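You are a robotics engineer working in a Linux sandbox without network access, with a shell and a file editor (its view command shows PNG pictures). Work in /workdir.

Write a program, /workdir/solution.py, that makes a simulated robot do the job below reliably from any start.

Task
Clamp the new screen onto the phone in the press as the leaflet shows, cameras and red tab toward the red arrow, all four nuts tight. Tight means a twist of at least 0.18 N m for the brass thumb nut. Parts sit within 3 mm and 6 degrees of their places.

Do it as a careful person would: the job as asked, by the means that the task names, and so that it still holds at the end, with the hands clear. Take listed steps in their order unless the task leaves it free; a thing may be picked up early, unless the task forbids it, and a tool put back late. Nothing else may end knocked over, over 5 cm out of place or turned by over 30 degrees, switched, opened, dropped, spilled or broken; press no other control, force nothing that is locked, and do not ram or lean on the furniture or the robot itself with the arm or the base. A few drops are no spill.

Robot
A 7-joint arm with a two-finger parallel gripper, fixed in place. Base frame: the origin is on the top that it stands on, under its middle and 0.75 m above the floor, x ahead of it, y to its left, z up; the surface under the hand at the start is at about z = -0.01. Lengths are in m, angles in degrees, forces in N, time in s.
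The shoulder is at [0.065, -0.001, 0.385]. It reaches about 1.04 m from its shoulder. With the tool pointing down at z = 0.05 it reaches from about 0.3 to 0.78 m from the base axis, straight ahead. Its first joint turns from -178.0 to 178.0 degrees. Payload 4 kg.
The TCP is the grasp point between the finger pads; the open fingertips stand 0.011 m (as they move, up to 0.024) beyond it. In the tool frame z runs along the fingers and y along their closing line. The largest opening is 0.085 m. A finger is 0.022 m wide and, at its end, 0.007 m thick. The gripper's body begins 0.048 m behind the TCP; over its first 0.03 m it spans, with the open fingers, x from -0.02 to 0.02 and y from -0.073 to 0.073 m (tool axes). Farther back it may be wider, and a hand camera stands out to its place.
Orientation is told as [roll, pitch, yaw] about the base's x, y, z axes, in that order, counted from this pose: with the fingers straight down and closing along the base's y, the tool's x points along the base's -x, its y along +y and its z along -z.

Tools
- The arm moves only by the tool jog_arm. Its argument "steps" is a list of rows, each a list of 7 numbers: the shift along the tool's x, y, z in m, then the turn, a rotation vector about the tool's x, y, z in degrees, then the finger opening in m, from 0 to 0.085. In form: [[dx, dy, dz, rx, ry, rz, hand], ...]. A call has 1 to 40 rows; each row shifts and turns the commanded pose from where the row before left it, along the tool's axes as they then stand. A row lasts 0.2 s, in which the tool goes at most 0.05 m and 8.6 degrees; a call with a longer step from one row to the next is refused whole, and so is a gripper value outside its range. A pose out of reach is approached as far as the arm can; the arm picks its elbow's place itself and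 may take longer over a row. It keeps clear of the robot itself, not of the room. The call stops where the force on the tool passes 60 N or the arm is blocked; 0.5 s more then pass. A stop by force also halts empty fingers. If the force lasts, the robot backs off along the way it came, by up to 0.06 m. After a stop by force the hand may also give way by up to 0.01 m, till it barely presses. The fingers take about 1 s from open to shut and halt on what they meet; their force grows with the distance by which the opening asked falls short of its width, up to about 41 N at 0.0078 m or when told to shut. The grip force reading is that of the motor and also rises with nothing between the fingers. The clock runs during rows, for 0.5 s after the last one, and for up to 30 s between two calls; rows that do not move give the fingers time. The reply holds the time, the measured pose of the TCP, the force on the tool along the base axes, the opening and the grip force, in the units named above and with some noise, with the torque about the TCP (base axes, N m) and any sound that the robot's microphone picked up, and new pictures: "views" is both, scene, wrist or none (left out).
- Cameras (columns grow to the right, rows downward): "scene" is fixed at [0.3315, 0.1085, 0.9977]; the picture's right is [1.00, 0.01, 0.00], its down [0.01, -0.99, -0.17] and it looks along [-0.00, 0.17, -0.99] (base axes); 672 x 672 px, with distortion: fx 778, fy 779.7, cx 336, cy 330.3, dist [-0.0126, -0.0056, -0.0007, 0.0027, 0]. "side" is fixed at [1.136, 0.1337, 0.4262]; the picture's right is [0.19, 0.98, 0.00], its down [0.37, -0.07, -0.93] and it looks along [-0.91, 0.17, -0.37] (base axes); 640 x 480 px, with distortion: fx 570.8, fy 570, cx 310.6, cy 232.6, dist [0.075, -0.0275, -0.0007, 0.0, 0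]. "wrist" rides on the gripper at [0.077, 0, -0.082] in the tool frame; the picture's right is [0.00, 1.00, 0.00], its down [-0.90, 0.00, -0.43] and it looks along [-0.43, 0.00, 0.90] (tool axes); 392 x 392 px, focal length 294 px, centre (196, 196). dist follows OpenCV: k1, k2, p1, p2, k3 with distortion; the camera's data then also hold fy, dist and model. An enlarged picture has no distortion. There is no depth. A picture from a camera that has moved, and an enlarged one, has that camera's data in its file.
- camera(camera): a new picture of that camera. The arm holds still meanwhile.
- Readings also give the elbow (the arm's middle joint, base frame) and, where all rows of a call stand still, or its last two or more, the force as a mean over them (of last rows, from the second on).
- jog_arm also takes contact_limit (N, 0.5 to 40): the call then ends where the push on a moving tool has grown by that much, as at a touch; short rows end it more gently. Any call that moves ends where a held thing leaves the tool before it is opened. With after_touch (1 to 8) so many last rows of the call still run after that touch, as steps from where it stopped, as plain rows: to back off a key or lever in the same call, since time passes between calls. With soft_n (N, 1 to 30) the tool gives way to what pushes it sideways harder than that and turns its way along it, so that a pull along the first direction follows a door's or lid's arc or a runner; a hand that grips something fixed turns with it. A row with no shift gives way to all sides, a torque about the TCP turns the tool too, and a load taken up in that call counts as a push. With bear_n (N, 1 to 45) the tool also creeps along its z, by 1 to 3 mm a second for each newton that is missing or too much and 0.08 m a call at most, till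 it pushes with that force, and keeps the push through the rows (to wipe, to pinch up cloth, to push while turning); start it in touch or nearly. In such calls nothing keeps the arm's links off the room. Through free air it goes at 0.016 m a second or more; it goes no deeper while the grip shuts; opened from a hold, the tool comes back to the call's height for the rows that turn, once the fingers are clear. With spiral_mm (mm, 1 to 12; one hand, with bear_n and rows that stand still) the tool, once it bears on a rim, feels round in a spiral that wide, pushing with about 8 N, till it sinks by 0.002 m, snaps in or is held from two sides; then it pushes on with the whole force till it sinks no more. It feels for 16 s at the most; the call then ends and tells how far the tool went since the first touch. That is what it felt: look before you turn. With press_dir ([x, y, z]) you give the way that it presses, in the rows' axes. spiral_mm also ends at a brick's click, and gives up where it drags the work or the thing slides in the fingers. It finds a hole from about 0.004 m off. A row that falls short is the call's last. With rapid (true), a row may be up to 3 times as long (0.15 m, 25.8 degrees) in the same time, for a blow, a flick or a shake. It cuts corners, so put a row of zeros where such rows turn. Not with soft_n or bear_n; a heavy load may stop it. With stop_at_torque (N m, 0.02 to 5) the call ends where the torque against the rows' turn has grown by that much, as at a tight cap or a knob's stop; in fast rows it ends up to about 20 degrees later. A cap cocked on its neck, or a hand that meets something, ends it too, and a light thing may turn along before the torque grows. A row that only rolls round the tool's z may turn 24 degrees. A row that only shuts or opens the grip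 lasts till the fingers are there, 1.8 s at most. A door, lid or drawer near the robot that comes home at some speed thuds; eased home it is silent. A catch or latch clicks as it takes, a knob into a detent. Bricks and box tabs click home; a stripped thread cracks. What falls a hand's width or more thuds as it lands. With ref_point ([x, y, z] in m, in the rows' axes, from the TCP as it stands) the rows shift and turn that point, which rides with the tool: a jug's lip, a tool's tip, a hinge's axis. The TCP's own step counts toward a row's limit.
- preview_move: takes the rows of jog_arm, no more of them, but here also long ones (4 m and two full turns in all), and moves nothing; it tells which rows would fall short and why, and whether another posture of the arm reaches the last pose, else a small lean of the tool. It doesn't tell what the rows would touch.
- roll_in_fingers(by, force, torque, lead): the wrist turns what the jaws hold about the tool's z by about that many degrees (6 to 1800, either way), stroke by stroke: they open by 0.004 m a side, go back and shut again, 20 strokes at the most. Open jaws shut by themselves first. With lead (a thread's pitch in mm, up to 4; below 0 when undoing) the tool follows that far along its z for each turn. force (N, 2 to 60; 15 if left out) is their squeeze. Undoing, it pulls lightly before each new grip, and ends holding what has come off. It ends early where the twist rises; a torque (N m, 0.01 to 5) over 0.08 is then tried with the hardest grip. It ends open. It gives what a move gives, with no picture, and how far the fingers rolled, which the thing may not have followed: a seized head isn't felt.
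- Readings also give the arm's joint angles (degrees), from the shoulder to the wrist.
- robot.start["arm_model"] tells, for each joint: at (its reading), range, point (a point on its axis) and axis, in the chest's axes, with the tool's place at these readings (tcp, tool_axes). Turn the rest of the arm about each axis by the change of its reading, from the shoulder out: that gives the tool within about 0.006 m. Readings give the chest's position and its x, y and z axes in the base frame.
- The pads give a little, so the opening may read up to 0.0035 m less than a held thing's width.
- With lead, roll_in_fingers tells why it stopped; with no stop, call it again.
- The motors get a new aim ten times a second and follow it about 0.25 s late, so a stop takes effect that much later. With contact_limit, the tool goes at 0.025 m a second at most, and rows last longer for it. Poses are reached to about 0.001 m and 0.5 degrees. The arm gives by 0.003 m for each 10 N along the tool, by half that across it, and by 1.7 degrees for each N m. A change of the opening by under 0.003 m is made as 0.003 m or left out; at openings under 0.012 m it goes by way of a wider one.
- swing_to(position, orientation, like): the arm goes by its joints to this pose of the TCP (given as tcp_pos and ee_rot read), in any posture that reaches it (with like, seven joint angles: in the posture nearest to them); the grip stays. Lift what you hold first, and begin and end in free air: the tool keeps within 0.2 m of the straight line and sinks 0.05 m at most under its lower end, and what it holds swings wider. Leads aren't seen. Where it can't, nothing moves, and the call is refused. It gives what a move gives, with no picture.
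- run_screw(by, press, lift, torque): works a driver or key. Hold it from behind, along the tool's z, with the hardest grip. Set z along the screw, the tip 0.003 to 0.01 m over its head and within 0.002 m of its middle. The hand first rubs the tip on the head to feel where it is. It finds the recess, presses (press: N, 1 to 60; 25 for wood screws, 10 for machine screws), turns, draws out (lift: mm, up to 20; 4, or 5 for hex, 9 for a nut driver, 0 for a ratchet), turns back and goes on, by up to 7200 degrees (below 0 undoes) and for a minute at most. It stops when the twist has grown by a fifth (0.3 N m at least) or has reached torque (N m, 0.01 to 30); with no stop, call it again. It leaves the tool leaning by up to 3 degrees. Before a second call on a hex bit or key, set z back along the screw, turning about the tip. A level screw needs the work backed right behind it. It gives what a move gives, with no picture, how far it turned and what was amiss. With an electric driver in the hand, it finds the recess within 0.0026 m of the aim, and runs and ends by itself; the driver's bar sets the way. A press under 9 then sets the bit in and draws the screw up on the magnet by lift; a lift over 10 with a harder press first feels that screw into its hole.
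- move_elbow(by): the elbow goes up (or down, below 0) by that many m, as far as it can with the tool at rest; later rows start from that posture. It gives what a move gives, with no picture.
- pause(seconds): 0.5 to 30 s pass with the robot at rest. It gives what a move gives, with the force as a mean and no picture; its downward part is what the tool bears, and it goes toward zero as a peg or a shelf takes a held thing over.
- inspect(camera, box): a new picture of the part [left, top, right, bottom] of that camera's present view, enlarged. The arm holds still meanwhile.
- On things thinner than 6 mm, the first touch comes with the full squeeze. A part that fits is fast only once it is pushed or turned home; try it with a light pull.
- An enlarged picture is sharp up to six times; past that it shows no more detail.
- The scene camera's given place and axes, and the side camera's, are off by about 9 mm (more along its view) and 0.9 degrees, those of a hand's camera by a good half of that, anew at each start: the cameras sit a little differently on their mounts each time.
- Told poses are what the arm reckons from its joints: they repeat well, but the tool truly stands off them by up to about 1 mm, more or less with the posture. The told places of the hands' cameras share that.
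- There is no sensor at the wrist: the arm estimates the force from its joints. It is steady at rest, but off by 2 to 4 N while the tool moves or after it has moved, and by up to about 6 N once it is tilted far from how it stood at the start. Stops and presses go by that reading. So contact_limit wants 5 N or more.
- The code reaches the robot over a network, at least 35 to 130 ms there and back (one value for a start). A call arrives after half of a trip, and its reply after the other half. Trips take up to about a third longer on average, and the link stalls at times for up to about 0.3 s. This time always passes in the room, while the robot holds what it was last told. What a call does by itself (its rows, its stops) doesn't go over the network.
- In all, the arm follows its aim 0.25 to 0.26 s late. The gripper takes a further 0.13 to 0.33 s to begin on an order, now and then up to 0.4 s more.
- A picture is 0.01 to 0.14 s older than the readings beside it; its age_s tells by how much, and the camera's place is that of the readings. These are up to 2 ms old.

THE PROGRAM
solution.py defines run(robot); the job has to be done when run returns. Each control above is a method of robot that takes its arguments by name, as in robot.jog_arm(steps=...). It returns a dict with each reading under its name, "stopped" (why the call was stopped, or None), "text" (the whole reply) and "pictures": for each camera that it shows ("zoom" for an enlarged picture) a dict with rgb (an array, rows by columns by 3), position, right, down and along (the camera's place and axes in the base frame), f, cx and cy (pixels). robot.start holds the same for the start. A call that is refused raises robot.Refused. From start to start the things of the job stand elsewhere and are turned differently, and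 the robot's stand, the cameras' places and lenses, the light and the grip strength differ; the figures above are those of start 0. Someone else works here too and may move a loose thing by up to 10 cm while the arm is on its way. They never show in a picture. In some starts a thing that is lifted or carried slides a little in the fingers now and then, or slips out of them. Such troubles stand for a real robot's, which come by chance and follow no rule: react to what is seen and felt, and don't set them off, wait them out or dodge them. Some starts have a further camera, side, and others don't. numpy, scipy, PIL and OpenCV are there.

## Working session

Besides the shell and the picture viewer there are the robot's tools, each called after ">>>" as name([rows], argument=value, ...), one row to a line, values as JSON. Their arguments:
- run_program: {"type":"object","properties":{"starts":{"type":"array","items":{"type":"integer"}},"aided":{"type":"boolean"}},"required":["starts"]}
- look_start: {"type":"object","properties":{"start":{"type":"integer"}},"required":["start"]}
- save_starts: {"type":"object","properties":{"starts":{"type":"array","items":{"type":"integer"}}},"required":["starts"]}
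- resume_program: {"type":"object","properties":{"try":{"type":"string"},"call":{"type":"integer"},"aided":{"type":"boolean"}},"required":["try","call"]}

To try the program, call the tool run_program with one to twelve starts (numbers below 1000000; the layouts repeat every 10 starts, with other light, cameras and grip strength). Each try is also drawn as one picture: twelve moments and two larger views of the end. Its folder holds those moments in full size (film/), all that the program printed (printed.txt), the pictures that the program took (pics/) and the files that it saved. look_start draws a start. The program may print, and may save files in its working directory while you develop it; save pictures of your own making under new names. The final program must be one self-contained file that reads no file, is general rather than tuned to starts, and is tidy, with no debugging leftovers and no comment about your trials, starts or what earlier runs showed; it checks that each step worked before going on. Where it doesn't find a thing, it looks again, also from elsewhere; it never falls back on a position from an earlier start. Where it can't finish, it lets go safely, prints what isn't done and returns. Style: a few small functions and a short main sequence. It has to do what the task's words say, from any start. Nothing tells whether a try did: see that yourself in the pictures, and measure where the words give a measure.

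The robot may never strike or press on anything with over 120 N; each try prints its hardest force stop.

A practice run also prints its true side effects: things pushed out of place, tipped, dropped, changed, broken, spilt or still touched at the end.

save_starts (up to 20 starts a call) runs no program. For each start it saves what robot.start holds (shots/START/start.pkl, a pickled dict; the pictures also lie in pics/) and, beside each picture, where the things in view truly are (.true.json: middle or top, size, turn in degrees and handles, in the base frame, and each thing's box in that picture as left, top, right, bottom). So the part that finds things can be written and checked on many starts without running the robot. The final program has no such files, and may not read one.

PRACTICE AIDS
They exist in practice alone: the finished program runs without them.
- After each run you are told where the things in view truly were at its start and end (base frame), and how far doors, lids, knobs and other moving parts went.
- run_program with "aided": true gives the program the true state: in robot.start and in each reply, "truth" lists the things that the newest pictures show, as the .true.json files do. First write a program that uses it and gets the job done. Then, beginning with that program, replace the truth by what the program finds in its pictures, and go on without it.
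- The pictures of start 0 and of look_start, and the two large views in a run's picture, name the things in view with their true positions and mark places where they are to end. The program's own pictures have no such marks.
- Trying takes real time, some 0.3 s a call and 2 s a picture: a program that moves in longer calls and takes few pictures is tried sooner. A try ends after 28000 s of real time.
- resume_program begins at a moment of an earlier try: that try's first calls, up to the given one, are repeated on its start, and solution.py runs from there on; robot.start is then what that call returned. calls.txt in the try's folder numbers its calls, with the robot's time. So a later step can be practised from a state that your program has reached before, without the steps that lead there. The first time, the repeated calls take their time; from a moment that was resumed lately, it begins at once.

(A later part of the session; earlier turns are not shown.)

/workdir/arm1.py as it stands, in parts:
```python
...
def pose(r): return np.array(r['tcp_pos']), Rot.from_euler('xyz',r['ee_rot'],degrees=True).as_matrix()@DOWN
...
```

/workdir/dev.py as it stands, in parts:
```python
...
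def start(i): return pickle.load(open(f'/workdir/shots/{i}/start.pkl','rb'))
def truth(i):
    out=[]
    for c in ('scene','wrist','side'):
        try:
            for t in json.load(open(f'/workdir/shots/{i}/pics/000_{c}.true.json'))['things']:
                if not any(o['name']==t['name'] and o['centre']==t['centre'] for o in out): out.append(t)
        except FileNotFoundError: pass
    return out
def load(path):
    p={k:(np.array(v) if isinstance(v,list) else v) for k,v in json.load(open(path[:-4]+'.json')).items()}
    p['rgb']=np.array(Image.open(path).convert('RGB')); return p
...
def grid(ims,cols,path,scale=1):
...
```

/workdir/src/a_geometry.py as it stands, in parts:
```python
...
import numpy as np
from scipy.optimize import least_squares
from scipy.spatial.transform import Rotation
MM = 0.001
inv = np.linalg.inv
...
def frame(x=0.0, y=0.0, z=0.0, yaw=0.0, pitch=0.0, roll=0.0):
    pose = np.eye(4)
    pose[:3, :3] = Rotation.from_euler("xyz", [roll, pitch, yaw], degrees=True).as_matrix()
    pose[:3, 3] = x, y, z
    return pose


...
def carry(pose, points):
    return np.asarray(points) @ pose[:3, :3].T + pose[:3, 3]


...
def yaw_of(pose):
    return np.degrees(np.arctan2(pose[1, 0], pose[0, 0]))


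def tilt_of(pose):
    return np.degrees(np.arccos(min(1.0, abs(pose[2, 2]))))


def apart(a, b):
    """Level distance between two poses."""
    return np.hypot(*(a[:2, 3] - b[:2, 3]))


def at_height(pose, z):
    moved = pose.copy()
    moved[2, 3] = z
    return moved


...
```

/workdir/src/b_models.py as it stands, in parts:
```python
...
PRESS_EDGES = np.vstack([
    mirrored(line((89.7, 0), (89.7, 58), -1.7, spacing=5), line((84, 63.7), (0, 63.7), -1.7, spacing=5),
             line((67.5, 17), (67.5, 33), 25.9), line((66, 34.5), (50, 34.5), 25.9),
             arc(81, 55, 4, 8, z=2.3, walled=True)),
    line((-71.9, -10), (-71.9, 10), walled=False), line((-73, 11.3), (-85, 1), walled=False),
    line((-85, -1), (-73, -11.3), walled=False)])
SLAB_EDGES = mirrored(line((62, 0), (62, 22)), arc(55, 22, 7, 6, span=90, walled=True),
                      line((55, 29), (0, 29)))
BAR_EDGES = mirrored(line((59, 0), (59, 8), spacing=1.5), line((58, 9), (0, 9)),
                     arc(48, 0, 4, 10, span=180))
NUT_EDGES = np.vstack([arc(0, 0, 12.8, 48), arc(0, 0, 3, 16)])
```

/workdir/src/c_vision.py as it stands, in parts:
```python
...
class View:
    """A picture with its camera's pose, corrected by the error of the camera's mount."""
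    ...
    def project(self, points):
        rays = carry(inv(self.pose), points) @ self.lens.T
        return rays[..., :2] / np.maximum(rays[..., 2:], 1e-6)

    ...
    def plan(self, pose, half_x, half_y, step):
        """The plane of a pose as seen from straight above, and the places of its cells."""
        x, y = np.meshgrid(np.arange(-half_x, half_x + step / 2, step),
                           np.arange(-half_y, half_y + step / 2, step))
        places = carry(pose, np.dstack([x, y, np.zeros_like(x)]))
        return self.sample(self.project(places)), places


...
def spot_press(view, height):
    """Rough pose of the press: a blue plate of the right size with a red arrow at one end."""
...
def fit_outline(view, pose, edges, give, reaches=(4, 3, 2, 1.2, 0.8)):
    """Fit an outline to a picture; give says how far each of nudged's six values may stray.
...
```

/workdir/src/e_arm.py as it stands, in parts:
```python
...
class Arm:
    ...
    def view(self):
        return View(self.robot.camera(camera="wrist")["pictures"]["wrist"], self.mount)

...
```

```bash
cd /workdir; cat src/f_press.py gather.py dev.py
```

```text
# ---------------------------------------------------------------- finding the press

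def box_corners(pose, half_x, half_y):
    return carry(pose, [[sx * half_x, sy * half_y, 0] for sx in (1, -1) for sy in (1, -1)])


def viewpoint(target, heading, height):
    """The upright tool pose from which the camera looks steeply down on a target."""
    return frame(*target[:3, 3], heading) @ frame(x=0.3 * height - 0.055, z=height) @ DOWNWARD


def search_press(arm):
    """Look for the press with both cameras, from ever new places of the arm."""
    pictures = arm.robot.start["pictures"]
    views = [View(pictures["scene"]), View(pictures["wrist"])]
    side = np.sign(bearing(arm.pose)) or 1
    for angle in side * np.array([15, 45, 75, -15, -45, -75]):
        for view in views:
            press = spot_press(view, 0.01)
            if press is not None:
                return press
        sweep = np.linspace(bearing(arm.aim), angle, 4)[1:]
        for pose in (frame(x=0.06, yaw=a) @ frame(x=0.48, z=0.34) @ DOWNWARD for a in sweep):
            arm.move(pose)
        views = [arm.view(), View(arm.robot.camera(camera="scene")["pictures"]["scene"])]
    raise Trouble("the press was not found")


def solve_mount(sightings, press):
    """The camera mount's error and the press's pose that agree with all sightings."""
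    points = PRESS_EDGES[::4, :3]
    seen = [(view, view.project(carry(pose, points))) for view, pose in sightings]

    def unpack(values):
        return nudged(np.eye(4), values[:6]), nudged(press, [*values[6:], 0, 0])

    def residuals(values):
        mount, pose = unpack(values)
        misses = [values[:6] / [3, 3, 3, 1, 1, 1] * 0.1]
        for view, pixels in seen:
            view.pose = view.told @ mount
            misses.append((view.project(carry(pose, points)) - pixels).ravel())
        return np.concatenate(misses)

    fit = least_squares(residuals, np.zeros(10))
    print("mount", fit.x.round(2), "rms", np.std(fit.fun).round(2))
    return unpack(fit.x)


def measure_press(arm, rough):
    """Measure the press, and with it how the hand camera really sits, from several sides."""
    sightings = []
    arm.move(at_height(arm.aim, max(arm.aim[2, 3], 0.32)))
    arm.move(at_height(viewpoint(rough, yaw_of(rough), 0.2), 0.32))
    for turn, height in ((-80, 0.19), (100, 0.19), (0, 0.2), (0, 0.11), (45, 0.17), (-45, 0.17)):
        arm.move(viewpoint(rough, yaw_of(rough) + turn, height), rest=2)
        view = arm.close_view(box_corners(rough, 0.115, 0.09)) if sightings else arm.view()
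        spotted = spot_press(view, rough[2, 3])
        if spotted is None:
            print("no press"); continue
        pose, share = fit_outline(view, spotted, PRESS_EDGES, [5, 5, 10, 3, 1, 1])
        print("press", pose[:3, 3].round(4), yaw_of(pose).round(2), tilt_of(pose).round(2), share)
        if share > 0.6:
            rough = rough if sightings else levelled(pose)
            sightings.append((view, pose))
        if len(sightings) == 4:
            arm.mount, press = solve_mount(sightings, rough)
            return touch_press(arm, press)
    raise Trouble("the press could not be measured")


def touch_press(arm, press):
    """Pictures from upright poses leave the height open: settle it by a light touch."""
    arm.opening = 0.058
    tool = press @ frame(z=fingertip_lead(arm.opening)) @ DOWNWARD
    arm.move(raised(tool, 0.1))
    arm.move(raised(tool, 0.035))
    if arm.lower(raised(tool, -0.035)) or abs(arm.pose[2, 3] - tool[2, 3]) > 0.03:
        raise Trouble("the press's bed was not where it was seen")
    error = arm.pose[2, 3] - tool[2, 3]
    print("touch", error)
    camera = arm.pose @ arm.camera
    arm.mount = inv(camera) @ raised(camera @ arm.mount, error)
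    arm.move(raised(arm.aim, 0.12))
    return raised(press, error)

def run(robot):
    import pickle
    np.set_printoptions(suppress=True,precision=4,linewidth=160)
    arm=Arm(robot)
    mv=arm.move
    def move(*g,**k):
        ok=mv(*g,**k); m=inv(g[-1])@arm.pose
        print('  mv',g[-1][:3,3],round(yaw_of(g[-1])),ok,(m[:3,3]*1e3).round(1),Rotation.from_matrix(m[:3,:3]).as_rotvec(degrees=True).round(1),np.round(arm.reading['joint angles']),arm.reading['clock'])
        return ok
    arm.move=move
    press=measure_press(arm,search_press(arm))
    print('PRESS',press[:3,3],yaw_of(press))
    table=press[2,3]-0.016
    data=dict(press=press,mount=arm.mount,camera=arm.camera,views=[])
    things={}
    def shot(tag,pts=None,t=None):
        if pts is None:
            r=robot.camera(camera='wrist'); p=r['pictures']['wrist']
        else:
            keep={}
            class Spy:
                start=robot.start
                def inspect(s,**k): keep['r']=robot.inspect(**k); return keep['r']
            arm.robot=Spy(); arm.close_view(pts); arm.robot=robot
            r=keep['r']; p=r['pictures']['zoom']
        data['views'].append(dict(tag=tag,pic=dict(p),truth=r.get('truth'),thing=t))
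        return r.get('truth') or []
    arm.opening=0.085
    seen=[]
    for x,y,h in [(0.22,-0.03,0),(0,-0.13,0),(0,0.1,0),(-0.21,-0.02,0)]:
        arm.move(viewpoint(press@frame(x,y),yaw_of(press)+h,0.29))
        for t in shot('survey'):
            if t['name'].split()[-1] in ('cushion','screen','pad','plate','bar','nut') or t['name']=='screenless phone':
                if not any(np.allclose(t['centre'],o['centre'],atol=0.003) for o in seen): seen.append(t)
    print(len(seen),'things')
    seen.sort(key=lambda t:(inv(press)@[*t['centre'],1])[0])
    for t in seen:
        h=t['yaw']; nut='nut' in t['name']
        if nut: h=yaw_of(press)-90*np.sign((inv(press)@[*t['centre'],1])[1])
        top=frame(*t['centre'][:2],t['foot_top_z'][1],h)
        half=np.array(t['size'][:2])/2
        arm.move(at_height(top@DOWNWARD,table+0.15))
        shot('look',box_corners(top,*(half+0.025)),t)
        if not nut and t['name']!='new screen':
            arm.move(raised(top@DOWNWARD,0.04)); shot('near',box_corners(top,*(half+0.012)),t)
            arm.move(at_height(top@DOWNWARD,table+0.15))
    pickle.dump(data,open('data.pkl','wb'))
import pickle, json, numpy as np, cv2
from PIL import Image
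def start(i): return pickle.load(open(f'/workdir/shots/{i}/start.pkl','rb'))
def truth(i):
    out=[]
    for c in ('scene','wrist','side'):
        try:
            for t in json.load(open(f'/workdir/shots/{i}/pics/000_{c}.true.json'))['things']:
                if not any(o['name']==t['name'] and o['centre']==t['centre'] for o in out): out.append(t)
        except FileNotFoundError: pass
    return out
def load(path):
    p={k:(np.array(v) if isinstance(v,list) else v) for k,v in json.load(open(path[:-4]+'.json')).items()}
    p['rgb']=np.array(Image.open(path).convert('RGB')); return p
def ray(p,uv):
    K=np.array([[p['f'],0,p['cx']],[0,p.get('fy',p['f']),p['cy']],[0,0,1.]])
    n=cv2.undistortPoints(np.array([[uv]],float),K,np.array(p.get('dist',np.zeros(5)),float))[0,0]
    d=n[0]*p['right']+n[1]*p['down']+p['along']; return d/np.linalg.norm(d)
def tri(obs):
    A=np.zeros((3,3));b=np.zeros(3)
    for p,uv in obs:
        d=ray(p,uv);M=np.eye(3)-np.outer(d,d);A+=M;b+=M@p['position']
    return np.linalg.solve(A,b)
def hit(p,uv,z):
    d=ray(p,uv);return p['position']+d*(z-p['position'][2])/d[2]
def grid(ims,cols,path,scale=1):
    h=max(i.shape[0] for i in ims);w=max(i.shape[1] for i in ims)
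    rows=(len(ims)+cols-1)//cols
    G=np.zeros((rows*h,cols*w,3),np.uint8)
    for k,i in enumerate(ims):
        if i.ndim==2: i=np.dstack([i]*3)
        G[k//cols*h:k//cols*h+i.shape[0],k%cols*w:k%cols*w+i.shape[1]]=i
    if scale!=1: G=cv2.resize(G,None,fx=scale,fy=scale,interpolation=cv2.INTER_AREA)
    Image.fromarray(G).save(path)
```

```bash
cd /workdir; for s in 0 1 3 5 6 17 8 9 2 4; do echo == $s; ls runs/009_start$s | tr '\n' ' '; grep -E "^(press|mount|touch|PRESS|no press|[0-9]+ things)" runs/009_start$s/printed.txt; done
```

```text
== 0
calls.txt data.pkl film film.png pics printed.txt solution.py press [ 0.3374  0.3589 -0.0013] 0.9 0.78 0.935064935064935
press [ 0.351   0.3415 -0.0017] 0.91 0.85 0.961038961038961
press [ 0.3344  0.3455 -0.0016] 0.92 0.91 0.9841269841269841
press [ 0.3323  0.3452 -0.0031] 0.81 0.95 0.5875706214689266
press [ 0.3411  0.3401 -0.0017] 0.94 0.85 0.9354838709677419
mount [ -5.91 -11.39   5.75   1.49   0.01   0.49   6.62  -8.65 -10.9   -1.32] rms 0.1
touch 0.018066132150891173
PRESS [0.3442 0.3504 0.0058] -0.4142405446258817
11 things
== 1
calls.txt data.pkl film film.png pics printed.txt solution.py press [ 0.4206 -0.2772  0.0184] -45.09 0.33 0.9545454545454546
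press [ 0.4195 -0.2809  0.0187] -45.03 0.31 0.9483870967741935
press [ 0.4182 -0.2781  0.0187] -45.04 0.53 1.0
press [ 0.4165 -0.2727  0.0105] -44.96 0.95 0.5388888888888889
press [ 0.4181 -0.2796  0.0187] -45.0 0.24 0.9361702127659575
mount [  1.46   4.09 -11.03   0.29  -0.48   0.18   0.88  -1.73  11.75  -0.42] rms 0.1
touch -0.014843957361999838
PRESS [ 0.42   -0.279   0.0153] -45.508935161025526
11 things
== 3
calls.txt data.pkl film film.png pics printed.txt solution.py press [ 0.4233 -0.2804  0.0227] -44.83 0.37 0.9545454545454546
press [ 0.419  -0.2794  0.0224] -44.83 0.17 0.9483870967741935
press [ 0.422  -0.278   0.0227] -44.78 0.18 0.9946808510638298
press [ 0.4197 -0.2724  0.0149] -44.78 1.33 0.4852941176470588
press [ 0.4204 -0.2775  0.0225] -44.79 0.54 0.9414893617021277
mount [ 4.91  2.51 -7.94  2.39 -0.98 -0.15 -2.08 -1.01  8.28 -2.55] rms 0.14
touch -0.014881317268272444
PRESS [ 0.4211 -0.2796  0.0161] -47.37663194998493
11 things
== 5
calls.txt data.pkl film film.png pics printed.txt solution.py press [ 0.4214 -0.2776  0.0208] -45.05 0.24 0.9574468085106383
press [ 0.4199 -0.2812  0.0201] -45.13 0.24 0.9612903225806452
press [ 0.4192 -0.2782  0.0207] -45.08 0.34 0.9893617021276596
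press [ 0.4171 -0.2736  0.0123] -45.05 1.57 0.5139664804469274
press [ 0.419  -0.2797  0.0205] -45.1 0.42 0.9521276595744681
mount [ -1.95  -7.78  13.92  -0.22   0.36   0.19   0.85  -1.62 -16.46   0.31] rms 0.13
touch 0.011374879492529792
PRESS [ 0.4208 -0.2793  0.0157] -44.73942847972494
11 things
== 6
calls.txt data.pkl film film.png pics printed.txt solution.py press [0.3444 0.3469 0.0036] 0.02 0.21 0.9548387096774194
press [0.3453 0.3528 0.0037] 0.05 0.08 0.961038961038961
press [0.3479 0.3488 0.004 ] 0.06 0.19 0.9946808510638298
press [ 0.3391  0.3532 -0.0084] 0.04 0.34 0.4022346368715084
press [0.3474 0.3514 0.0038] 0.06 0.17 0.9682539682539683
mount [  1.98  -2.57  11.92   1.53  -0.86  -0.04   0.57   2.9  -11.68  -1.71] rms 0.08
touch 0.013670886417334754
PRESS [0.345  0.3498 0.0056] -1.69596300574109
11 things
== 17
calls.txt data.pkl film film.png pics printed.txt solution.py press [ 0.3438  0.3522 -0.0027] -0.01 0.53 0.9548387096774194
press [ 0.3457  0.3475 -0.0028] -0.02 0.6 0.9612903225806452
press [ 0.3425  0.3516 -0.0141] 0.16 2.34 0.5661375661375662
press [ 0.3378  0.3506 -0.0106] 0.06 1.76 0.5363128491620112
press [ 0.3433  0.3474 -0.0027] 0.04 0.62 0.9574468085106383
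press [ 0.3427  0.351  -0.0028] -0.0 0.42 0.9682539682539683
mount [ -3.51   6.08 -16.23  -0.24   0.66   0.22   0.93  -2.46  16.92   0.51] rms 0.15
touch -0.008342458554027855
PRESS [0.3448 0.3498 0.0059] 0.49751684846180666
11 things
== 8
calls.txt data.pkl film film.png pics printed.txt solution.py press [ 0.4179 -0.2842  0.018 ] -44.76 0.23 0.961038961038961
press [ 0.426  -0.2764  0.0182] -44.75 0.3 0.9680851063829787
press [ 0.4244 -0.2848  0.0178] -44.73 0.14 0.9894179894179894
press [ 0.4213 -0.2749  0.003 ] -44.76 2.23 0.43333333333333335
press [ 0.4272 -0.2809  0.0178] -44.77 0.11 0.9562841530054644
mount [  3.74  15.11 -16.71   3.23  -1.65   0.16   0.15   5.68  21.19  -3.6 ] rms 0.16
touch -0.023180680123679888
PRESS [ 0.422  -0.2802  0.016 ] -48.3632346847565
11 things
== 9
calls.txt data.pkl film film.png pics printed.txt solution.py press [ 0.4185 -0.2844  0.0259] -45.36 0.16 0.9202127659574468
press [ 0.4242 -0.2757  0.0258] -45.37 0.35 0.9415584415584416
press [ 0.4249 -0.2838  0.0258] -45.36 0.27 0.9576719576719577
press [ 0.4221 -0.2753  0.0149] -45.29 0.28 0.398876404494382
press [ 0.4262 -0.2797  0.0258] -45.35 0.23 0.9135135135135135
mount [  0.69 -11.85  36.2   -0.23  -0.09  -0.05  -1.11   4.96 -37.76   0.16] rms 0.12
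touch 0.028171164525138768
PRESS [ 0.4213 -0.2801  0.0163] -45.1928671324655
11 things
== 2
calls.txt film film.png pics printed.txt solution.py press [ 0.3449  0.3562 -0.0089] 0.35 0.5 0.6233766233766234
press [0.3453 0.3507 0.0012] 0.5 0.49 0.9548387096774194
press [0.344  0.3494 0.0013] 0.51 0.1 0.9894179894179894
press [ 0.3385  0.3516 -0.0052] 0.52 0.26 0.5195530726256983
press [ 0.346   0.3499 -0.0077] 0.48 1.29 0.5053191489361702
press [ 0.3442  0.3541 -0.0083] 0.22 0.83 0.5079365079365079
== 4
calls.txt film film.png pics printed.txt solution.py press [0.3417 0.3537 0.0071] -0.06 0.48 0.935064935064935
press [0.3508 0.3477 0.0071] -0.03 0.35 0.967948717948718
press [ 0.3426  0.349  -0.0044] 0.11 2.23 0.5502645502645502
press [ 0.3379  0.3484 -0.0004] 0.06 1.55 0.5139664804469274
press [ 0.3474  0.3459 -0.0034] -0.07 1.22 0.526595744680851
press [0.3409 0.351  0.0071] 0.01 0.32 0.9629629629629629
```

```bash
cd /workdir; cat > t1.py <<'E'
import pickle,numpy as np
from dev import *
ims=[]
for s in (0,1,3,5):
    d=pickle.load(open(f'runs/009_start{s}/data.pkl','rb'))
    ims+=[v['pic']['rgb'] for v in d['views'] if v['tag']=='survey']
grid(ims,4,'v/survey_a.png')
ims=[]
for s in (6,17,8,9):
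    d=pickle.load(open(f'runs/009_start{s}/data.pkl','rb'))
    ims+=[v['pic']['rgb'] for v in d['views'] if v['tag']=='survey']
grid(ims,4,'v/survey_b.png')
print([(v['tag'],v['thing'] and v['thing']['name']) for v in d['views']])
print(d['views'][5]['thing'])
E
python3 t1.py
```

```text
[('survey', None), ('survey', None), ('survey', None), ('survey', None), ('look', 'black rubber cushion'), ('near', 'black rubber cushion'), ('look', 'screenless phone'), ('near', 'screenless phone'), ('look', 'new screen'), ('look', 'brass thumb nut'), ('look', 'brass thumb nut'), ('look', 'brass thumb nut'), ('look', 'brass thumb nut'), ('look', 'orange silicone pad'), ('near', 'orange silicone pad'), ('look', 'pressure plate'), ('near', 'pressure plate'), ('look', 'red clamp bar'), ('near', 'red clamp bar'), ('look', 'red clamp bar'), ('near', 'red clamp bar')]
{'name': 'black rubber cushion', 'centre': [0.319, -0.068, 0.013], 'size': [0.124, 0.058, 0.005], 'yaw': -32.0, 'tilt': 0, 'foot_top_z': [0.01, 0.015]}
```

View /workdir/v/survey_a.png

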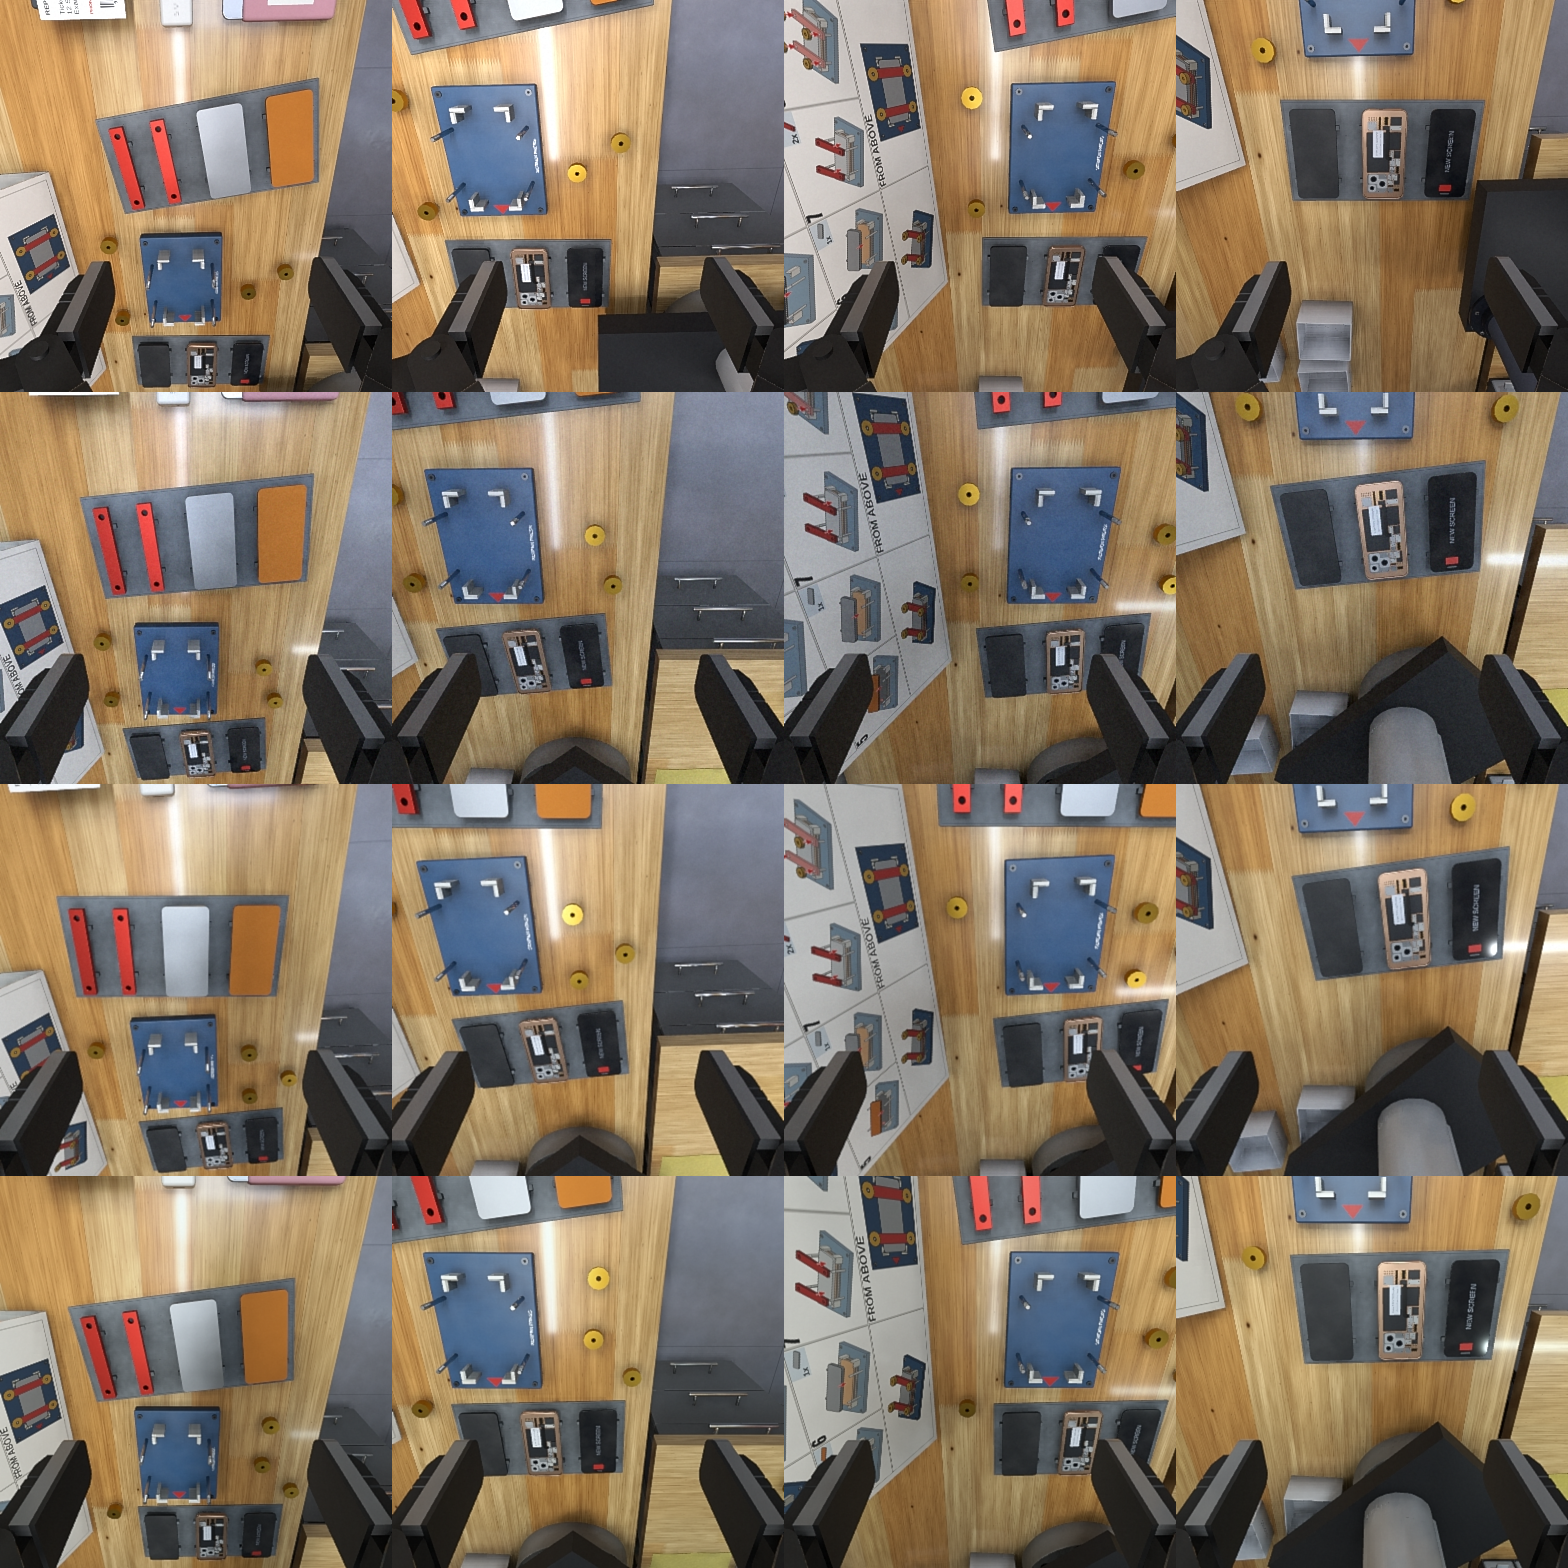

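View /workdir/v/survey_b.png

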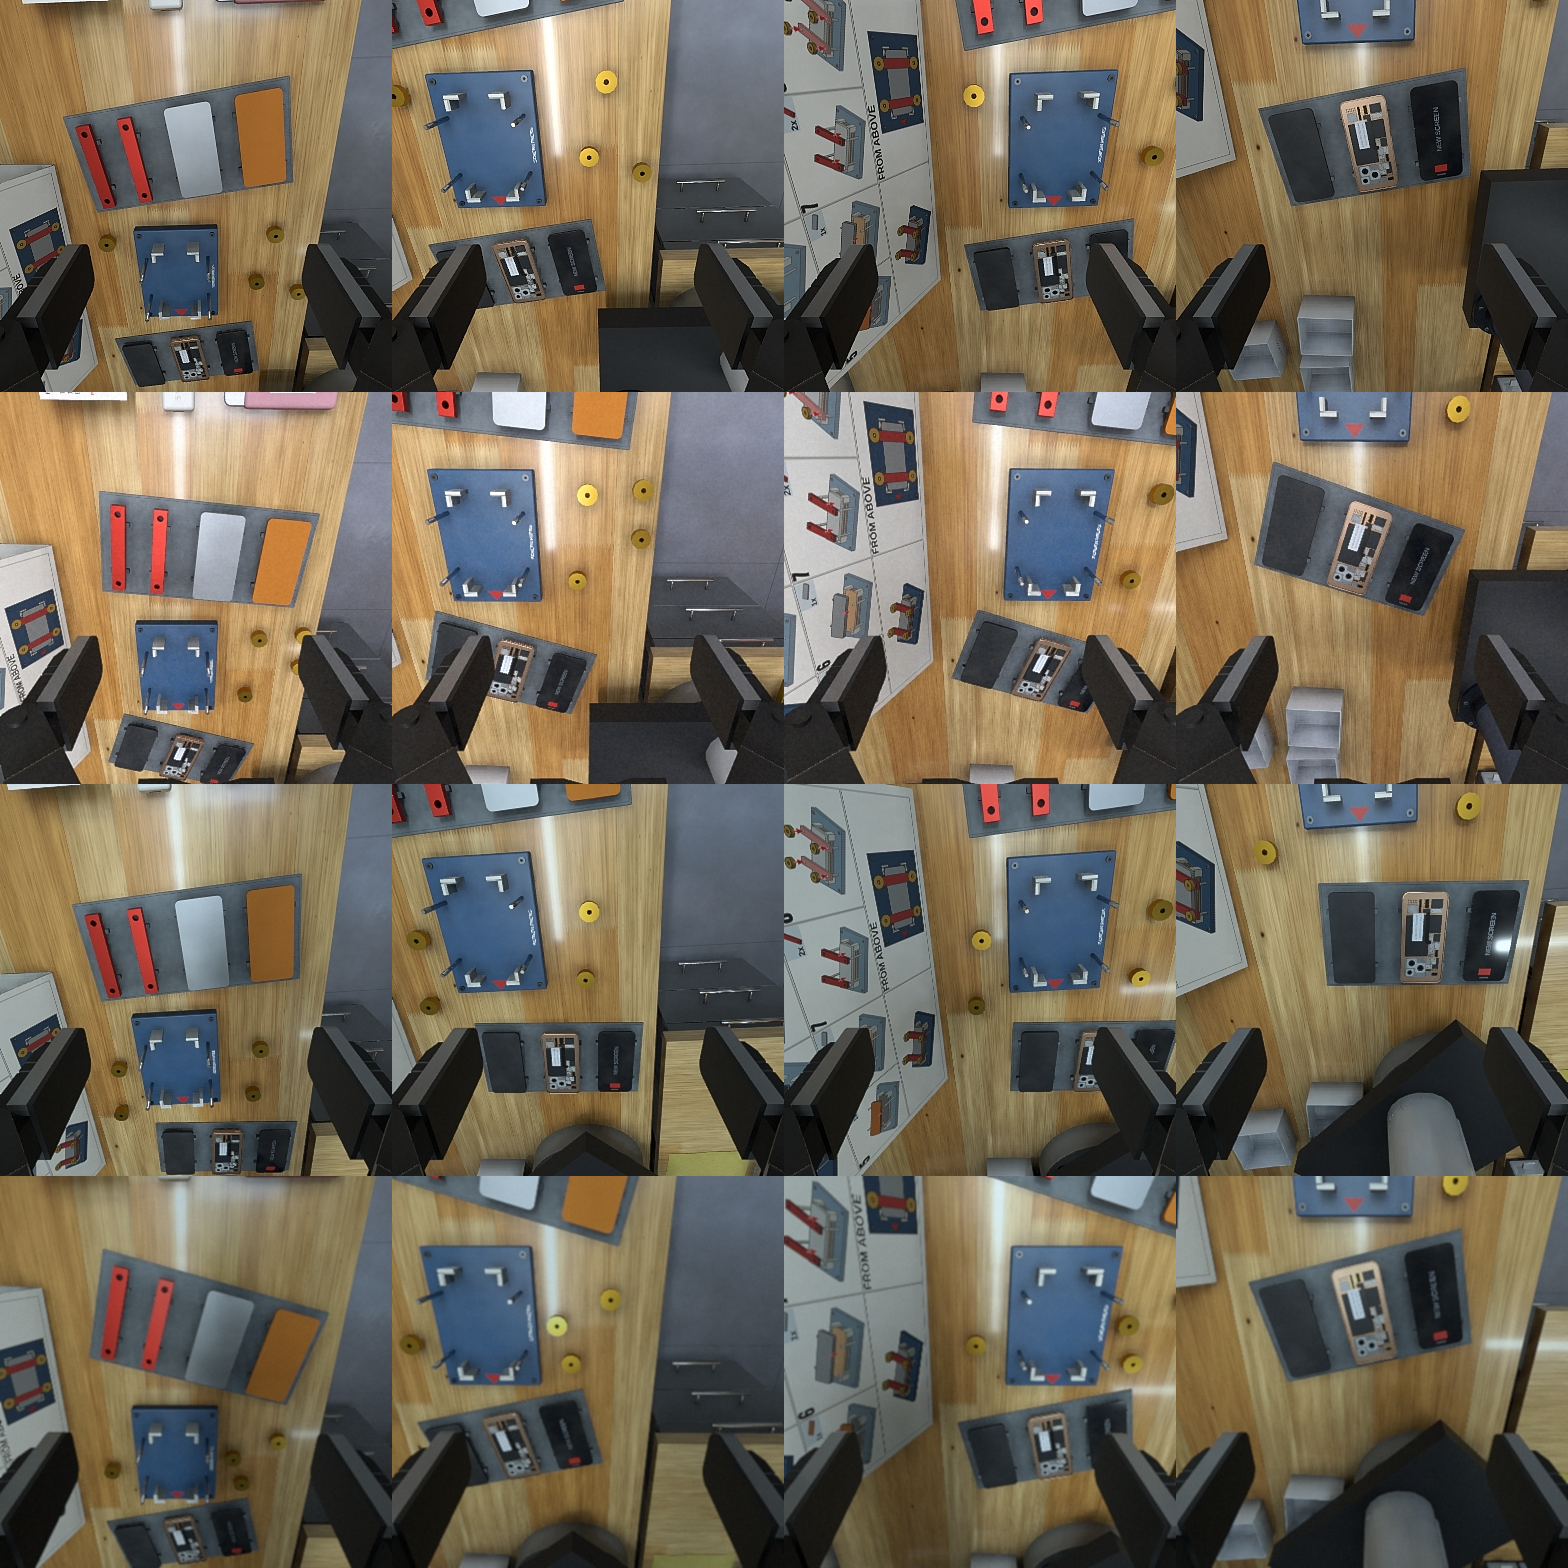

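```bash
cd /workdir; cat > t1.py <<'E'
import pickle,numpy as np
from dev import *
np.set_printoptions(suppress=True,precision=3)
ims=[]
for s in (0,1,3,5,6,17,8,9):
    d=pickle.load(open(f'runs/009_start{s}/data.pkl','rb'))
    p=d['views'][0]['pic']
    print(s,d['camera'][:3,3],d['camera'][:3,2],p['f'],p['cx'],p['cy'],p.get('dist'),p['rgb'].shape)
    if s in (3,6,9):
        L=[v for v in d['views'] if v['tag']=='look']
        ims+=[v['pic']['rgb'] for v in L if 'nut' not in v['thing']['name']][:6]+[v['pic']['rgb'] for v in L if 'nut' in v['thing']['name']][:2]
grid(ims,8,'v/looks.png',0.5)
E
python3 t1.py
```

```text
0 [ 0.077  0.001 -0.081] [-0.43   0.002  0.903] 293.5 196.0 196.0 None (392, 392, 3)
1 [ 0.077 -0.001 -0.081] [-0.43  -0.     0.903] 293.5 196.0 196.0 None (392, 392, 3)
3 [ 0.077 -0.    -0.081] [-0.432 -0.001  0.902] 293.5 196.0 196.0 None (392, 392, 3)
5 [ 0.077  0.    -0.082] [-0.431  0.     0.902] 293.5 196.0 196.0 None (392, 392, 3)
6 [ 0.078 -0.    -0.081] [-0.43  -0.     0.903] 293.5 196.0 196.0 None (392, 392, 3)
17 [ 0.077 -0.    -0.081] [-0.429  0.002  0.903] 293.5 196.0 196.0 None (392, 392, 3)
8 [ 0.077  0.    -0.081] [-0.429 -0.002  0.903] 293.5 196.0 196.0 None (392, 392, 3)
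9 [ 0.077 -0.    -0.082] [-0.431 -0.001  0.902] 293.5 196.0 196.0 None (392, 392, 3)
```

View /workdir/v/looks.png

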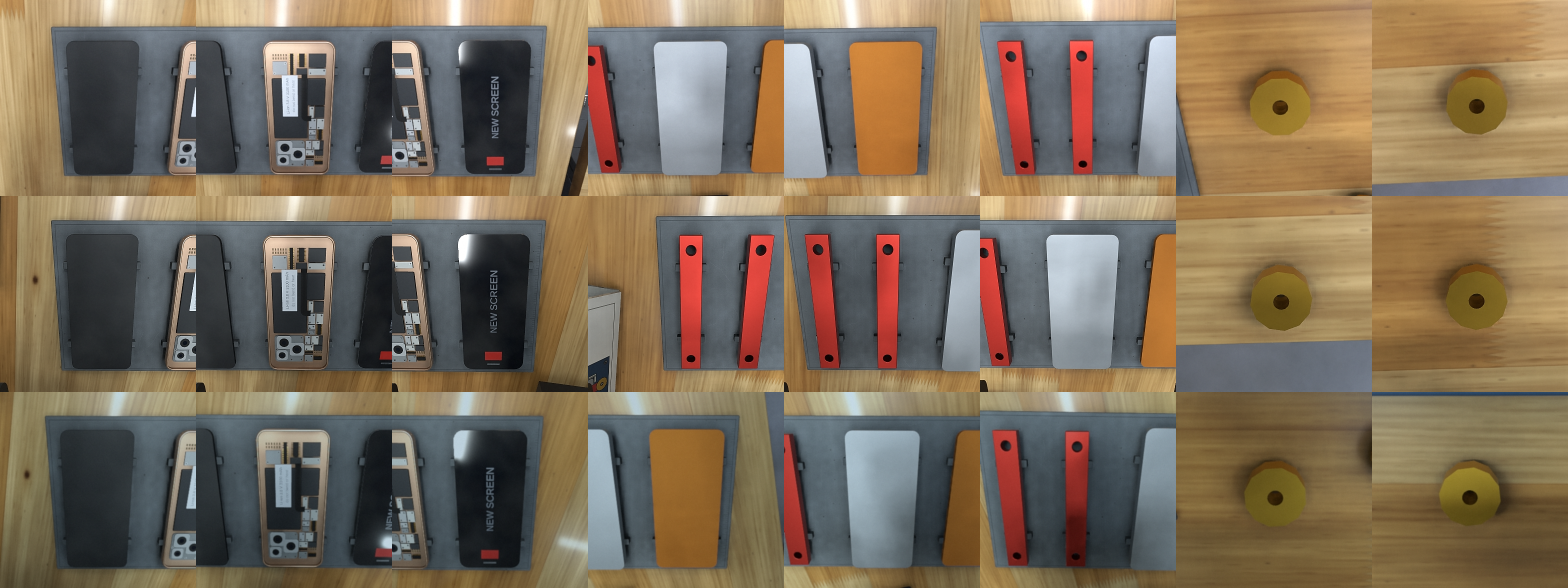

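```bash
cd /workdir; cat > t1.py <<'E'
import pickle,numpy as np
from dev import *
for s in range(10):
    T=truth(s)+truth(s+10)
    try:
        d=pickle.load(open(f'runs/009_start{s}/data.pkl','rb')); T+=[v['thing'] for v in d['views'] if v['thing']]
    except FileNotFoundError: pass
    o=[]
    for n in ('black rubber cushion','screenless phone','new screen'):
        t=[t for t in T if t['name']==n]
        o.append(f"{t[0]['centre'][:2]} y{t[0]['yaw']:.0f} r{np.hypot(t[0]['centre'][0]-.065,t[0]['centre'][1]):.3f}" if t else '-')
    print(s,*o,sep=' | ')
E
python3 t1.py; python3 -c "
import pickle;s=pickle.load(open('/workdir/shots/0/start.pkl','rb'));print(s['arm_model'])"; grep -h -A3 "would fall" runs/*/printed.txt | head -12 | cut -c1-400
```

```text
0 | [0.134, 0.414] y-1 r0.420 | [0.132, 0.322] y-1 r0.329 | [0.13, 0.234] y-1 r0.243
1 | [0.317, -0.09] y-39 r0.268 | [0.259, -0.161] y-39 r0.252 | [0.203, -0.229] y-39 r0.267
2 | [0.158, 0.39] y1 r0.401 | [0.16, 0.298] y1 r0.313 | [0.161, 0.21] y1 r0.231
3 | [0.301, -0.111] y-40 r0.261 | [0.242, -0.181] y-40 r0.253 | [0.185, -0.248] y-40 r0.276
4 | [0.158, 0.389] y2 r0.400 | [0.161, 0.297] y2 r0.312 | [0.165, 0.209] y2 r0.232
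5 | [0.307, -0.118] y-43 r0.269 | [0.244, -0.185] y-43 r0.257 | [0.183, -0.249] y-43 r0.276
6 | [0.12, 0.431] y9 r0.434 | [0.134, 0.34] y9 r0.347 | [0.147, 0.253] y9 r0.266
7 | [0.151, 0.435] y-19 r0.443 | [0.122, 0.348] y-19 r0.353 | [0.094, 0.264] y-19 r0.266
8 | [0.277, -0.107] y-48 r0.237 | [0.209, -0.169] y-48 r0.222 | [0.144, -0.228] y-48 r0.241
9 | [0.319, -0.068] y-32 r0.263 | [0.27, -0.146] y-32 r0.252 | [0.224, -0.221] y-32 r0.272
{'at': [82.16, 21.6, -4.11, 87.57, 1.6, 70.94, 93.53], 'range': [[-175.0, 175.0], [-126.0, 126.0], [-175.0, 175.0], [2.0, 145.0], [-175.0, 175.0], [-117.0, 117.0], [-175.0, 175.0]], 'point': [[0.06, 0.0, -0.1283], [0.0653, -0.0007, 0.0], [0.0822, 0.0751, 0.1956], [0.0864, 0.1523, 0.3914], [0.0921, 0.3493, 0.3233], [0.098, 0.4492, 0.2887], [0.0978, 0.4491, 0.1212]], 'axis': [[0.0, 0.0, 1.0], [-0.9907, 0.1364, 0.0], [-0.0502, -0.3647, -0.9298], [-0.9972, 0.07, 0.0264], [-0.0576, -0.9431, 0.3274], [-0.9981, 0.061, 0.0], [0.0001, 0.0009, 1.0]], 'slides': [False, False, False, False, False, False, False], 'tcp': [0.0978, 0.449, -0.0208], 'tool_axes': [[-1.0, -0.0006, 0.0001], [-0.0006, 1.0, -0.0009], [-0.0001, -0.0009, -1.0]]}
0.13 {'stopped': None, 'text': "would fall short: row 6, 7, 8, 9, 10 (row 6: the arm would meet the robot's body; short by 0.016 m and 0.0 degrees; no clear posture reaches the last pose from here; it does with the tool turned by [-10.0, 11.0, 0.0] degrees about the base axes)", 'would fall short': "row 6, 7, 8, 9, 10 (row 6: the arm would meet the robot's body; short by 0.016 m and 0.0 degrees; n
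0.14 {'stopped': None, 'text': "would fall short: row 9, 10 (row 9: the arm would meet the robot's body; short by 0.005 m and 0.0 degrees; no clear posture reaches the last pose from here; it does with the tool turned by [-15.0, 0.0, 0.0] degrees about the base axes)", 'would fall short': "row 9, 10 (row 9: the arm would meet the robot's body; short by 0.005 m and 0.0 degrees; no clear posture rea
0.15 {'stopped': None, 'text': 'every row is in reach', 'every row is in reach': '', 'pictures': {}}
0.16 {'stopped': None, 'text': 'every row is in reach', 'every row is in reach': '', 'pictures': {}}
0.17 {'stopped': None, 'text': 'every row is in reach', 'every row is in reach': '', 'pictures': {}}
```

```bash
cd /workdir; ls runs/009_start2/pics | head -30 | tr '\n' ' '; cat > lib.py <<'E'
import glob
exec(''.join(open(f).read() for f in sorted(glob.glob('/workdir/src/[a-d]_*.py'))))
np.set_printoptions(suppress=True,precision=3,linewidth=170)
E
cat >> src/c_vision.py <<'E'


def best_fit(view, pose, edges, give, lifts):
    """The best of several fits, begun at different heights on the line of sight."""
    sight = view.pose[:3, 3] - pose[:3, 3]
    starts = [frame(*sight / sight[2] * lift * MM) @ pose for lift in lifts]
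    return max((fit_outline(view, start, edges, give) for start in starts), key=lambda fit: fit[1])
E
cat > t2.py <<'E'
from lib import *
from dev import *
import time
for s in (0,1,2,3,4,5,6,17,8,9):
    o=[]
    for f in sorted(glob.glob(f'runs/009_start{s}/pics/*.png')):
        if '000_' in f or 'scene' in f or 'side' in f: continue
        v=View(load(f))
        if v.pose[2,3]>0.33 or len(o)>=6: continue
        sp=spot_press(v,0.01)
        if sp is None: continue
        t=time.time();p,sh=best_fit(v,sp,PRESS_EDGES,[5,5,10,3,1,1],(-5,0,5,10,15))
        o.append(f'{sp[2,3]*1e3:.0f}>{p[2,3]*1e3:.1f}/{sh:.2f}')
    print(s,*o,round(time.time()-t,2))
E
python3 t2.py
```

```text
000_scene.json 000_scene.png 000_side.json 000_side.png 000_wrist.json 000_wrist.png 005_wrist.json 005_wrist.png 008_zoom.json 008_zoom.png 010_zoom.json 010_zoom.png 013_zoom.json 013_zoom.png 015_zoom.json 015_zoom.png 018_zoom.json 018_zoom.png 0 -7>-1.3/0.94 -6>-1.7/0.96 -6>-1.6/0.98 -9>-1.9/0.92 -5>-1.7/0.94 0.78
1 12>18.4/0.95 12>18.7/0.95 14>18.7/1.00 10>18.4/0.88 13>18.7/0.94 0.73
2 -4>0.8/0.89 -5>1.2/0.96 -5>1.3/0.99 -12>1.1/0.94 -7>1.4/0.97 -2>1.2/0.95 0.16
3 17>22.7/0.95 16>22.4/0.95 16>22.7/0.99 14>22.7/0.89 18>22.5/0.94 0.78
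4 2>7.1/0.94 1>7.1/0.97 0>7.1/1.00 -6>6.9/0.91 1>6.9/0.95 1>7.1/0.96 0.15
5 13>20.8/0.96 14>20.1/0.96 14>20.7/0.99 8>20.3/0.90 14>20.5/0.95 0.75
6 -2>3.6/0.95 -2>3.7/0.96 -3>4.0/0.99 -13>2.1/0.56 -1>3.8/0.97 0.76
17 -8>-2.7/0.95 -12>-2.8/0.96 -9>-2.6/0.99 -15>-3.0/0.90 -10>-2.7/0.96 -10>-2.8/0.97 0.29
8 11>18.0/0.96 14>18.2/0.97 12>17.8/0.99 -0>9.5/0.54 11>17.8/0.96 0.82
9 22>25.9/0.93 22>25.8/0.95 21>25.8/0.96 10>18.3/0.55 20>25.8/0.91 0.8
```

```bash
cd /workdir; cat > src/d_parts.py <<'E'


# ---------------------------------------------------------------- recognising the parts

def peaks(score, least, spacing):
    """Row and column of the local maxima of a map."""
    top = cv2.dilate(score, np.ones((spacing, spacing), np.uint8))
    return np.argwhere((score >= top) & (score > least))


def rectangles(view, centre, radius, length, width):
    """Poses round a centre, in its plane, where all four sides of a rectangle lie on edges."""
    step = 2 * MM
    found = []
    for yaw in range(0, 180, 3):
        pose = centre @ frame(yaw=yaw)
        rgb, places = view.plan(pose, radius + length / 2, radius + length / 2, step)
        shade = np.sqrt(rgb + 10)
        slope_y, slope_x = (np.nan_to_num(np.linalg.norm(s, axis=2)) for s in np.gradient(shade, axis=(0, 1)))
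        ends = cv2.blur(np.tanh(np.maximum(slope_x - slope_y, 0) / 0.5), (1, round(0.8 * width / step) | 1))
        sides = cv2.blur(np.tanh(np.maximum(slope_y - slope_x, 0) / 0.5), (round(0.9 * length / step) | 1, 1))
        score = np.prod([shift(ends, (0, sign * length / step / 2), order=1)
                         * shift(sides, (sign * width / step / 2, 0), order=1) for sign in (1, -1)], axis=0) ** 0.25
        found += [(score[r, c], frame(*places[r, c], yaw_of(pose))) for r, c in peaks(score, 0.35, 9)]
    poses = []
    for score, pose in sorted(found, key=lambda item: -item[0]):
        if apart(pose, centre) < radius and all(apart(pose, other) > 0.012 for _, other in poses):
            poses.append((score, pose))
    return poses
E
sed -i 's/^from scipy.optimize import least_squares/from scipy.ndimage import shift\nfrom scipy.optimize import least_squares/' src/a_geometry.py
cat > t3.py <<'E'
from lib import *
from dev import *
import time,pickle
for s in (0,1,3,5,6,17,8,9):
    d=pickle.load(open(f'runs/009_start{s}/data.pkl','rb'))
    press=d['press'];table=press[2,3]-0.016
    things=[v['thing'] for v in d['views'] if v['tag']=='look']
    S=[v for v in d['views'] if v['tag']=='survey']
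    for k,x in ((0,0.22),(3,-0.21)):
        v=View(S[k]['pic'],d['mount'])
        t=time.time()
        R=rectangles(v,at_height(press@frame(x),table+0.016),0.2,0.124,0.058)
        o=[]
        for sc,p in R[:6]:
            n=min(things,key=lambda t:np.hypot(*(p[:2,3]-t['centre'][:2])))
            e=np.hypot(*(p[:2,3]-n['centre'][:2]))
            o.append(f"{sc:.2f}:{n['name'].split()[-1] if e<0.015 else '--'}")
        print(s,k,len(R),*o,round(time.time()-t,2))
E
python3 t3.py
```

```text
0 0 58 0.99:pad 0.99:plate 0.77:-- 0.75:-- 0.72:-- 0.69:-- 0.69
0 3 64 0.95:screen 0.92:cushion 0.91:phone 0.66:-- 0.66:-- 0.61:-- 0.67
1 0 73 0.99:pad 0.96:plate 0.79:-- 0.78:-- 0.75:-- 0.71:-- 0.73
1 3 93 0.98:phone 0.95:screen 0.89:cushion 0.66:-- 0.60:-- 0.58:-- 0.7
3 0 52 0.99:plate 0.98:pad 0.81:bar 0.78:-- 0.76:-- 0.71:-- 0.68
3 3 72 0.95:phone 0.94:screen 0.92:cushion 0.78:-- 0.61:-- 0.60:-- 0.72
5 0 55 0.99:pad 0.97:plate 0.77:-- 0.74:-- 0.72:-- 0.71:-- 0.72
5 3 65 0.94:phone 0.93:cushion 0.93:screen 0.73:-- 0.64:-- 0.63:phone 0.72
6 0 62 0.98:pad 0.96:plate 0.76:-- 0.73:-- 0.73:-- 0.68:-- 0.69
6 3 73 0.97:screen 0.88:cushion 0.84:phone 0.59:-- 0.59:-- 0.57:-- 0.72
17 0 73 0.99:pad 0.97:plate 0.76:-- 0.72:-- 0.70:-- 0.69:-- 0.69
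17 3 75 0.98:screen 0.91:cushion 0.86:phone 0.81:phone 0.60:-- 0.59:-- 0.69
8 0 53 0.99:plate 0.98:pad 0.81:bar 0.77:-- 0.73:-- 0.64:-- 0.68
8 3 69 0.95:cushion 0.90:screen 0.85:phone 0.79:phone 0.63:-- 0.62:-- 0.69
9 0 35 0.97:pad 0.95:plate 0.79:-- 0.75:-- 0.72:-- 0.67:-- 0.64
9 3 52 0.97:phone 0.96:screen 0.91:cushion 0.64:-- 0.63:-- 0.60:-- 0.67
```

```bash
cd /workdir; cat > t4.py <<'E'
from lib import *
from dev import *
import time,pickle,collections
rows=collections.defaultdict(list);ims=[]
for s in (0,1,3,5,6,17,8,9):
    d=pickle.load(open(f'runs/009_start{s}/data.pkl','rb'))
    for v in d['views']:
        t=v['thing']
        if not t: continue
        n=t['name'].split()[-1]
        E=NUT_EDGES if n=='nut' else BAR_EDGES if n=='bar' else SLAB_EDGES
        V=View(v['pic'],d['mount'])
        top=frame(*t['centre'][:2],t['foot_top_z'][1],t['yaw'])
        give=[5,5,3,.01,.01,.01] if n=='nut' else [5,5,3,3,1,1]
        p,sh=fit_outline(V,top,E,give,reaches=(6,4,3,2,1.2,.8))
        e=inv(top)@p
        rows[n,v['tag']].append([*e[:3,3]*1e3,yaw_of(e),tilt_of(e),sh])
        if s==5 and (v['tag']=='near' or n in('screen','nut')):
            im=np.uint8(V.rgb.clip(0,255));im=cv2.resize(im,None,fx=2,fy=2,interpolation=cv2.INTER_CUBIC)
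            for q in V.project(carry(p,E[:,:3])): cv2.circle(im,tuple(np.int32((q*2+0.5)*8)),8,(0,255,0),-1,shift=3)
            ims.append((n,im))
for k,r in rows.items():
    r=np.array(r);print(k,'mean',r.mean(0).round(2),'sd',r.std(0).round(2),'minshare',r[:,5].min().round(2))
D=dict(ims);grid([D[k] for k in ('cushion','phone','bar','nut')],2,'v/fits.png')
E
python3 t4.py
```

```text
('screen', 'look') mean [-0.73 -0.13 -1.65 -1.05  0.5   0.98] sd [0.52 0.24 0.21 1.29 0.17 0.01] minshare 0.97
('phone', 'look') mean [-2.47  0.09 -7.19 -1.11  0.59  0.93] sd [1.79 0.53 2.1  1.24 0.4  0.02] minshare 0.88
('phone', 'near') mean [-4.62 -0.12 -6.57 -0.9   0.55  0.96] sd [1.86 0.44 0.54 1.2  0.65 0.03] minshare 0.89
('cushion', 'look') mean [-0.07 -0.02 -0.12 -1.03  0.24  0.96] sd [1.25 0.35 0.27 1.28 0.1  0.04] minshare 0.9
('cushion', 'near') mean [ 0.17 -0.03 -0.46 -1.03  0.21  0.98] sd [0.47 0.36 0.22 1.27 0.1  0.01] minshare 0.97
('nut', 'look') mean [ 0.07  0.02 -1.06  0.    0.    0.99] sd [0.79 0.86 0.53 0.   0.   0.03] minshare 0.83
('bar', 'look') mean [-1.4  -0.   -5.99 -1.03  3.15  0.93] sd [0.73 0.68 1.14 1.35 0.47 0.04] minshare 0.82
('bar', 'near') mean [-0.65 -0.21 -1.9  -1.04  0.71  0.96] sd [0.61 0.58 0.65 1.38 0.42 0.03] minshare 0.91
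('plate', 'look') mean [-0.25 -0.08 -1.82 -1.03  0.66  1.  ] sd [0.67 0.5  0.66 1.4  0.1  0.01] minshare 0.98
('plate', 'near') mean [-0.2  -0.2  -1.09 -1.    0.52  0.99] sd [0.65 0.41 0.6  1.36 0.16 0.01] minshare 0.96
('pad', 'look') mean [-0.4  -0.2  -0.68 -1.03  0.41  0.96] sd [1.09 0.47 0.78 1.38 0.23 0.04] minshare 0.89
('pad', 'near') mean [-0.07 -0.27 -0.59 -1.02  0.3   1.  ] sd [0.52 0.5  0.64 1.37 0.14 0.  ] minshare 1.0
```

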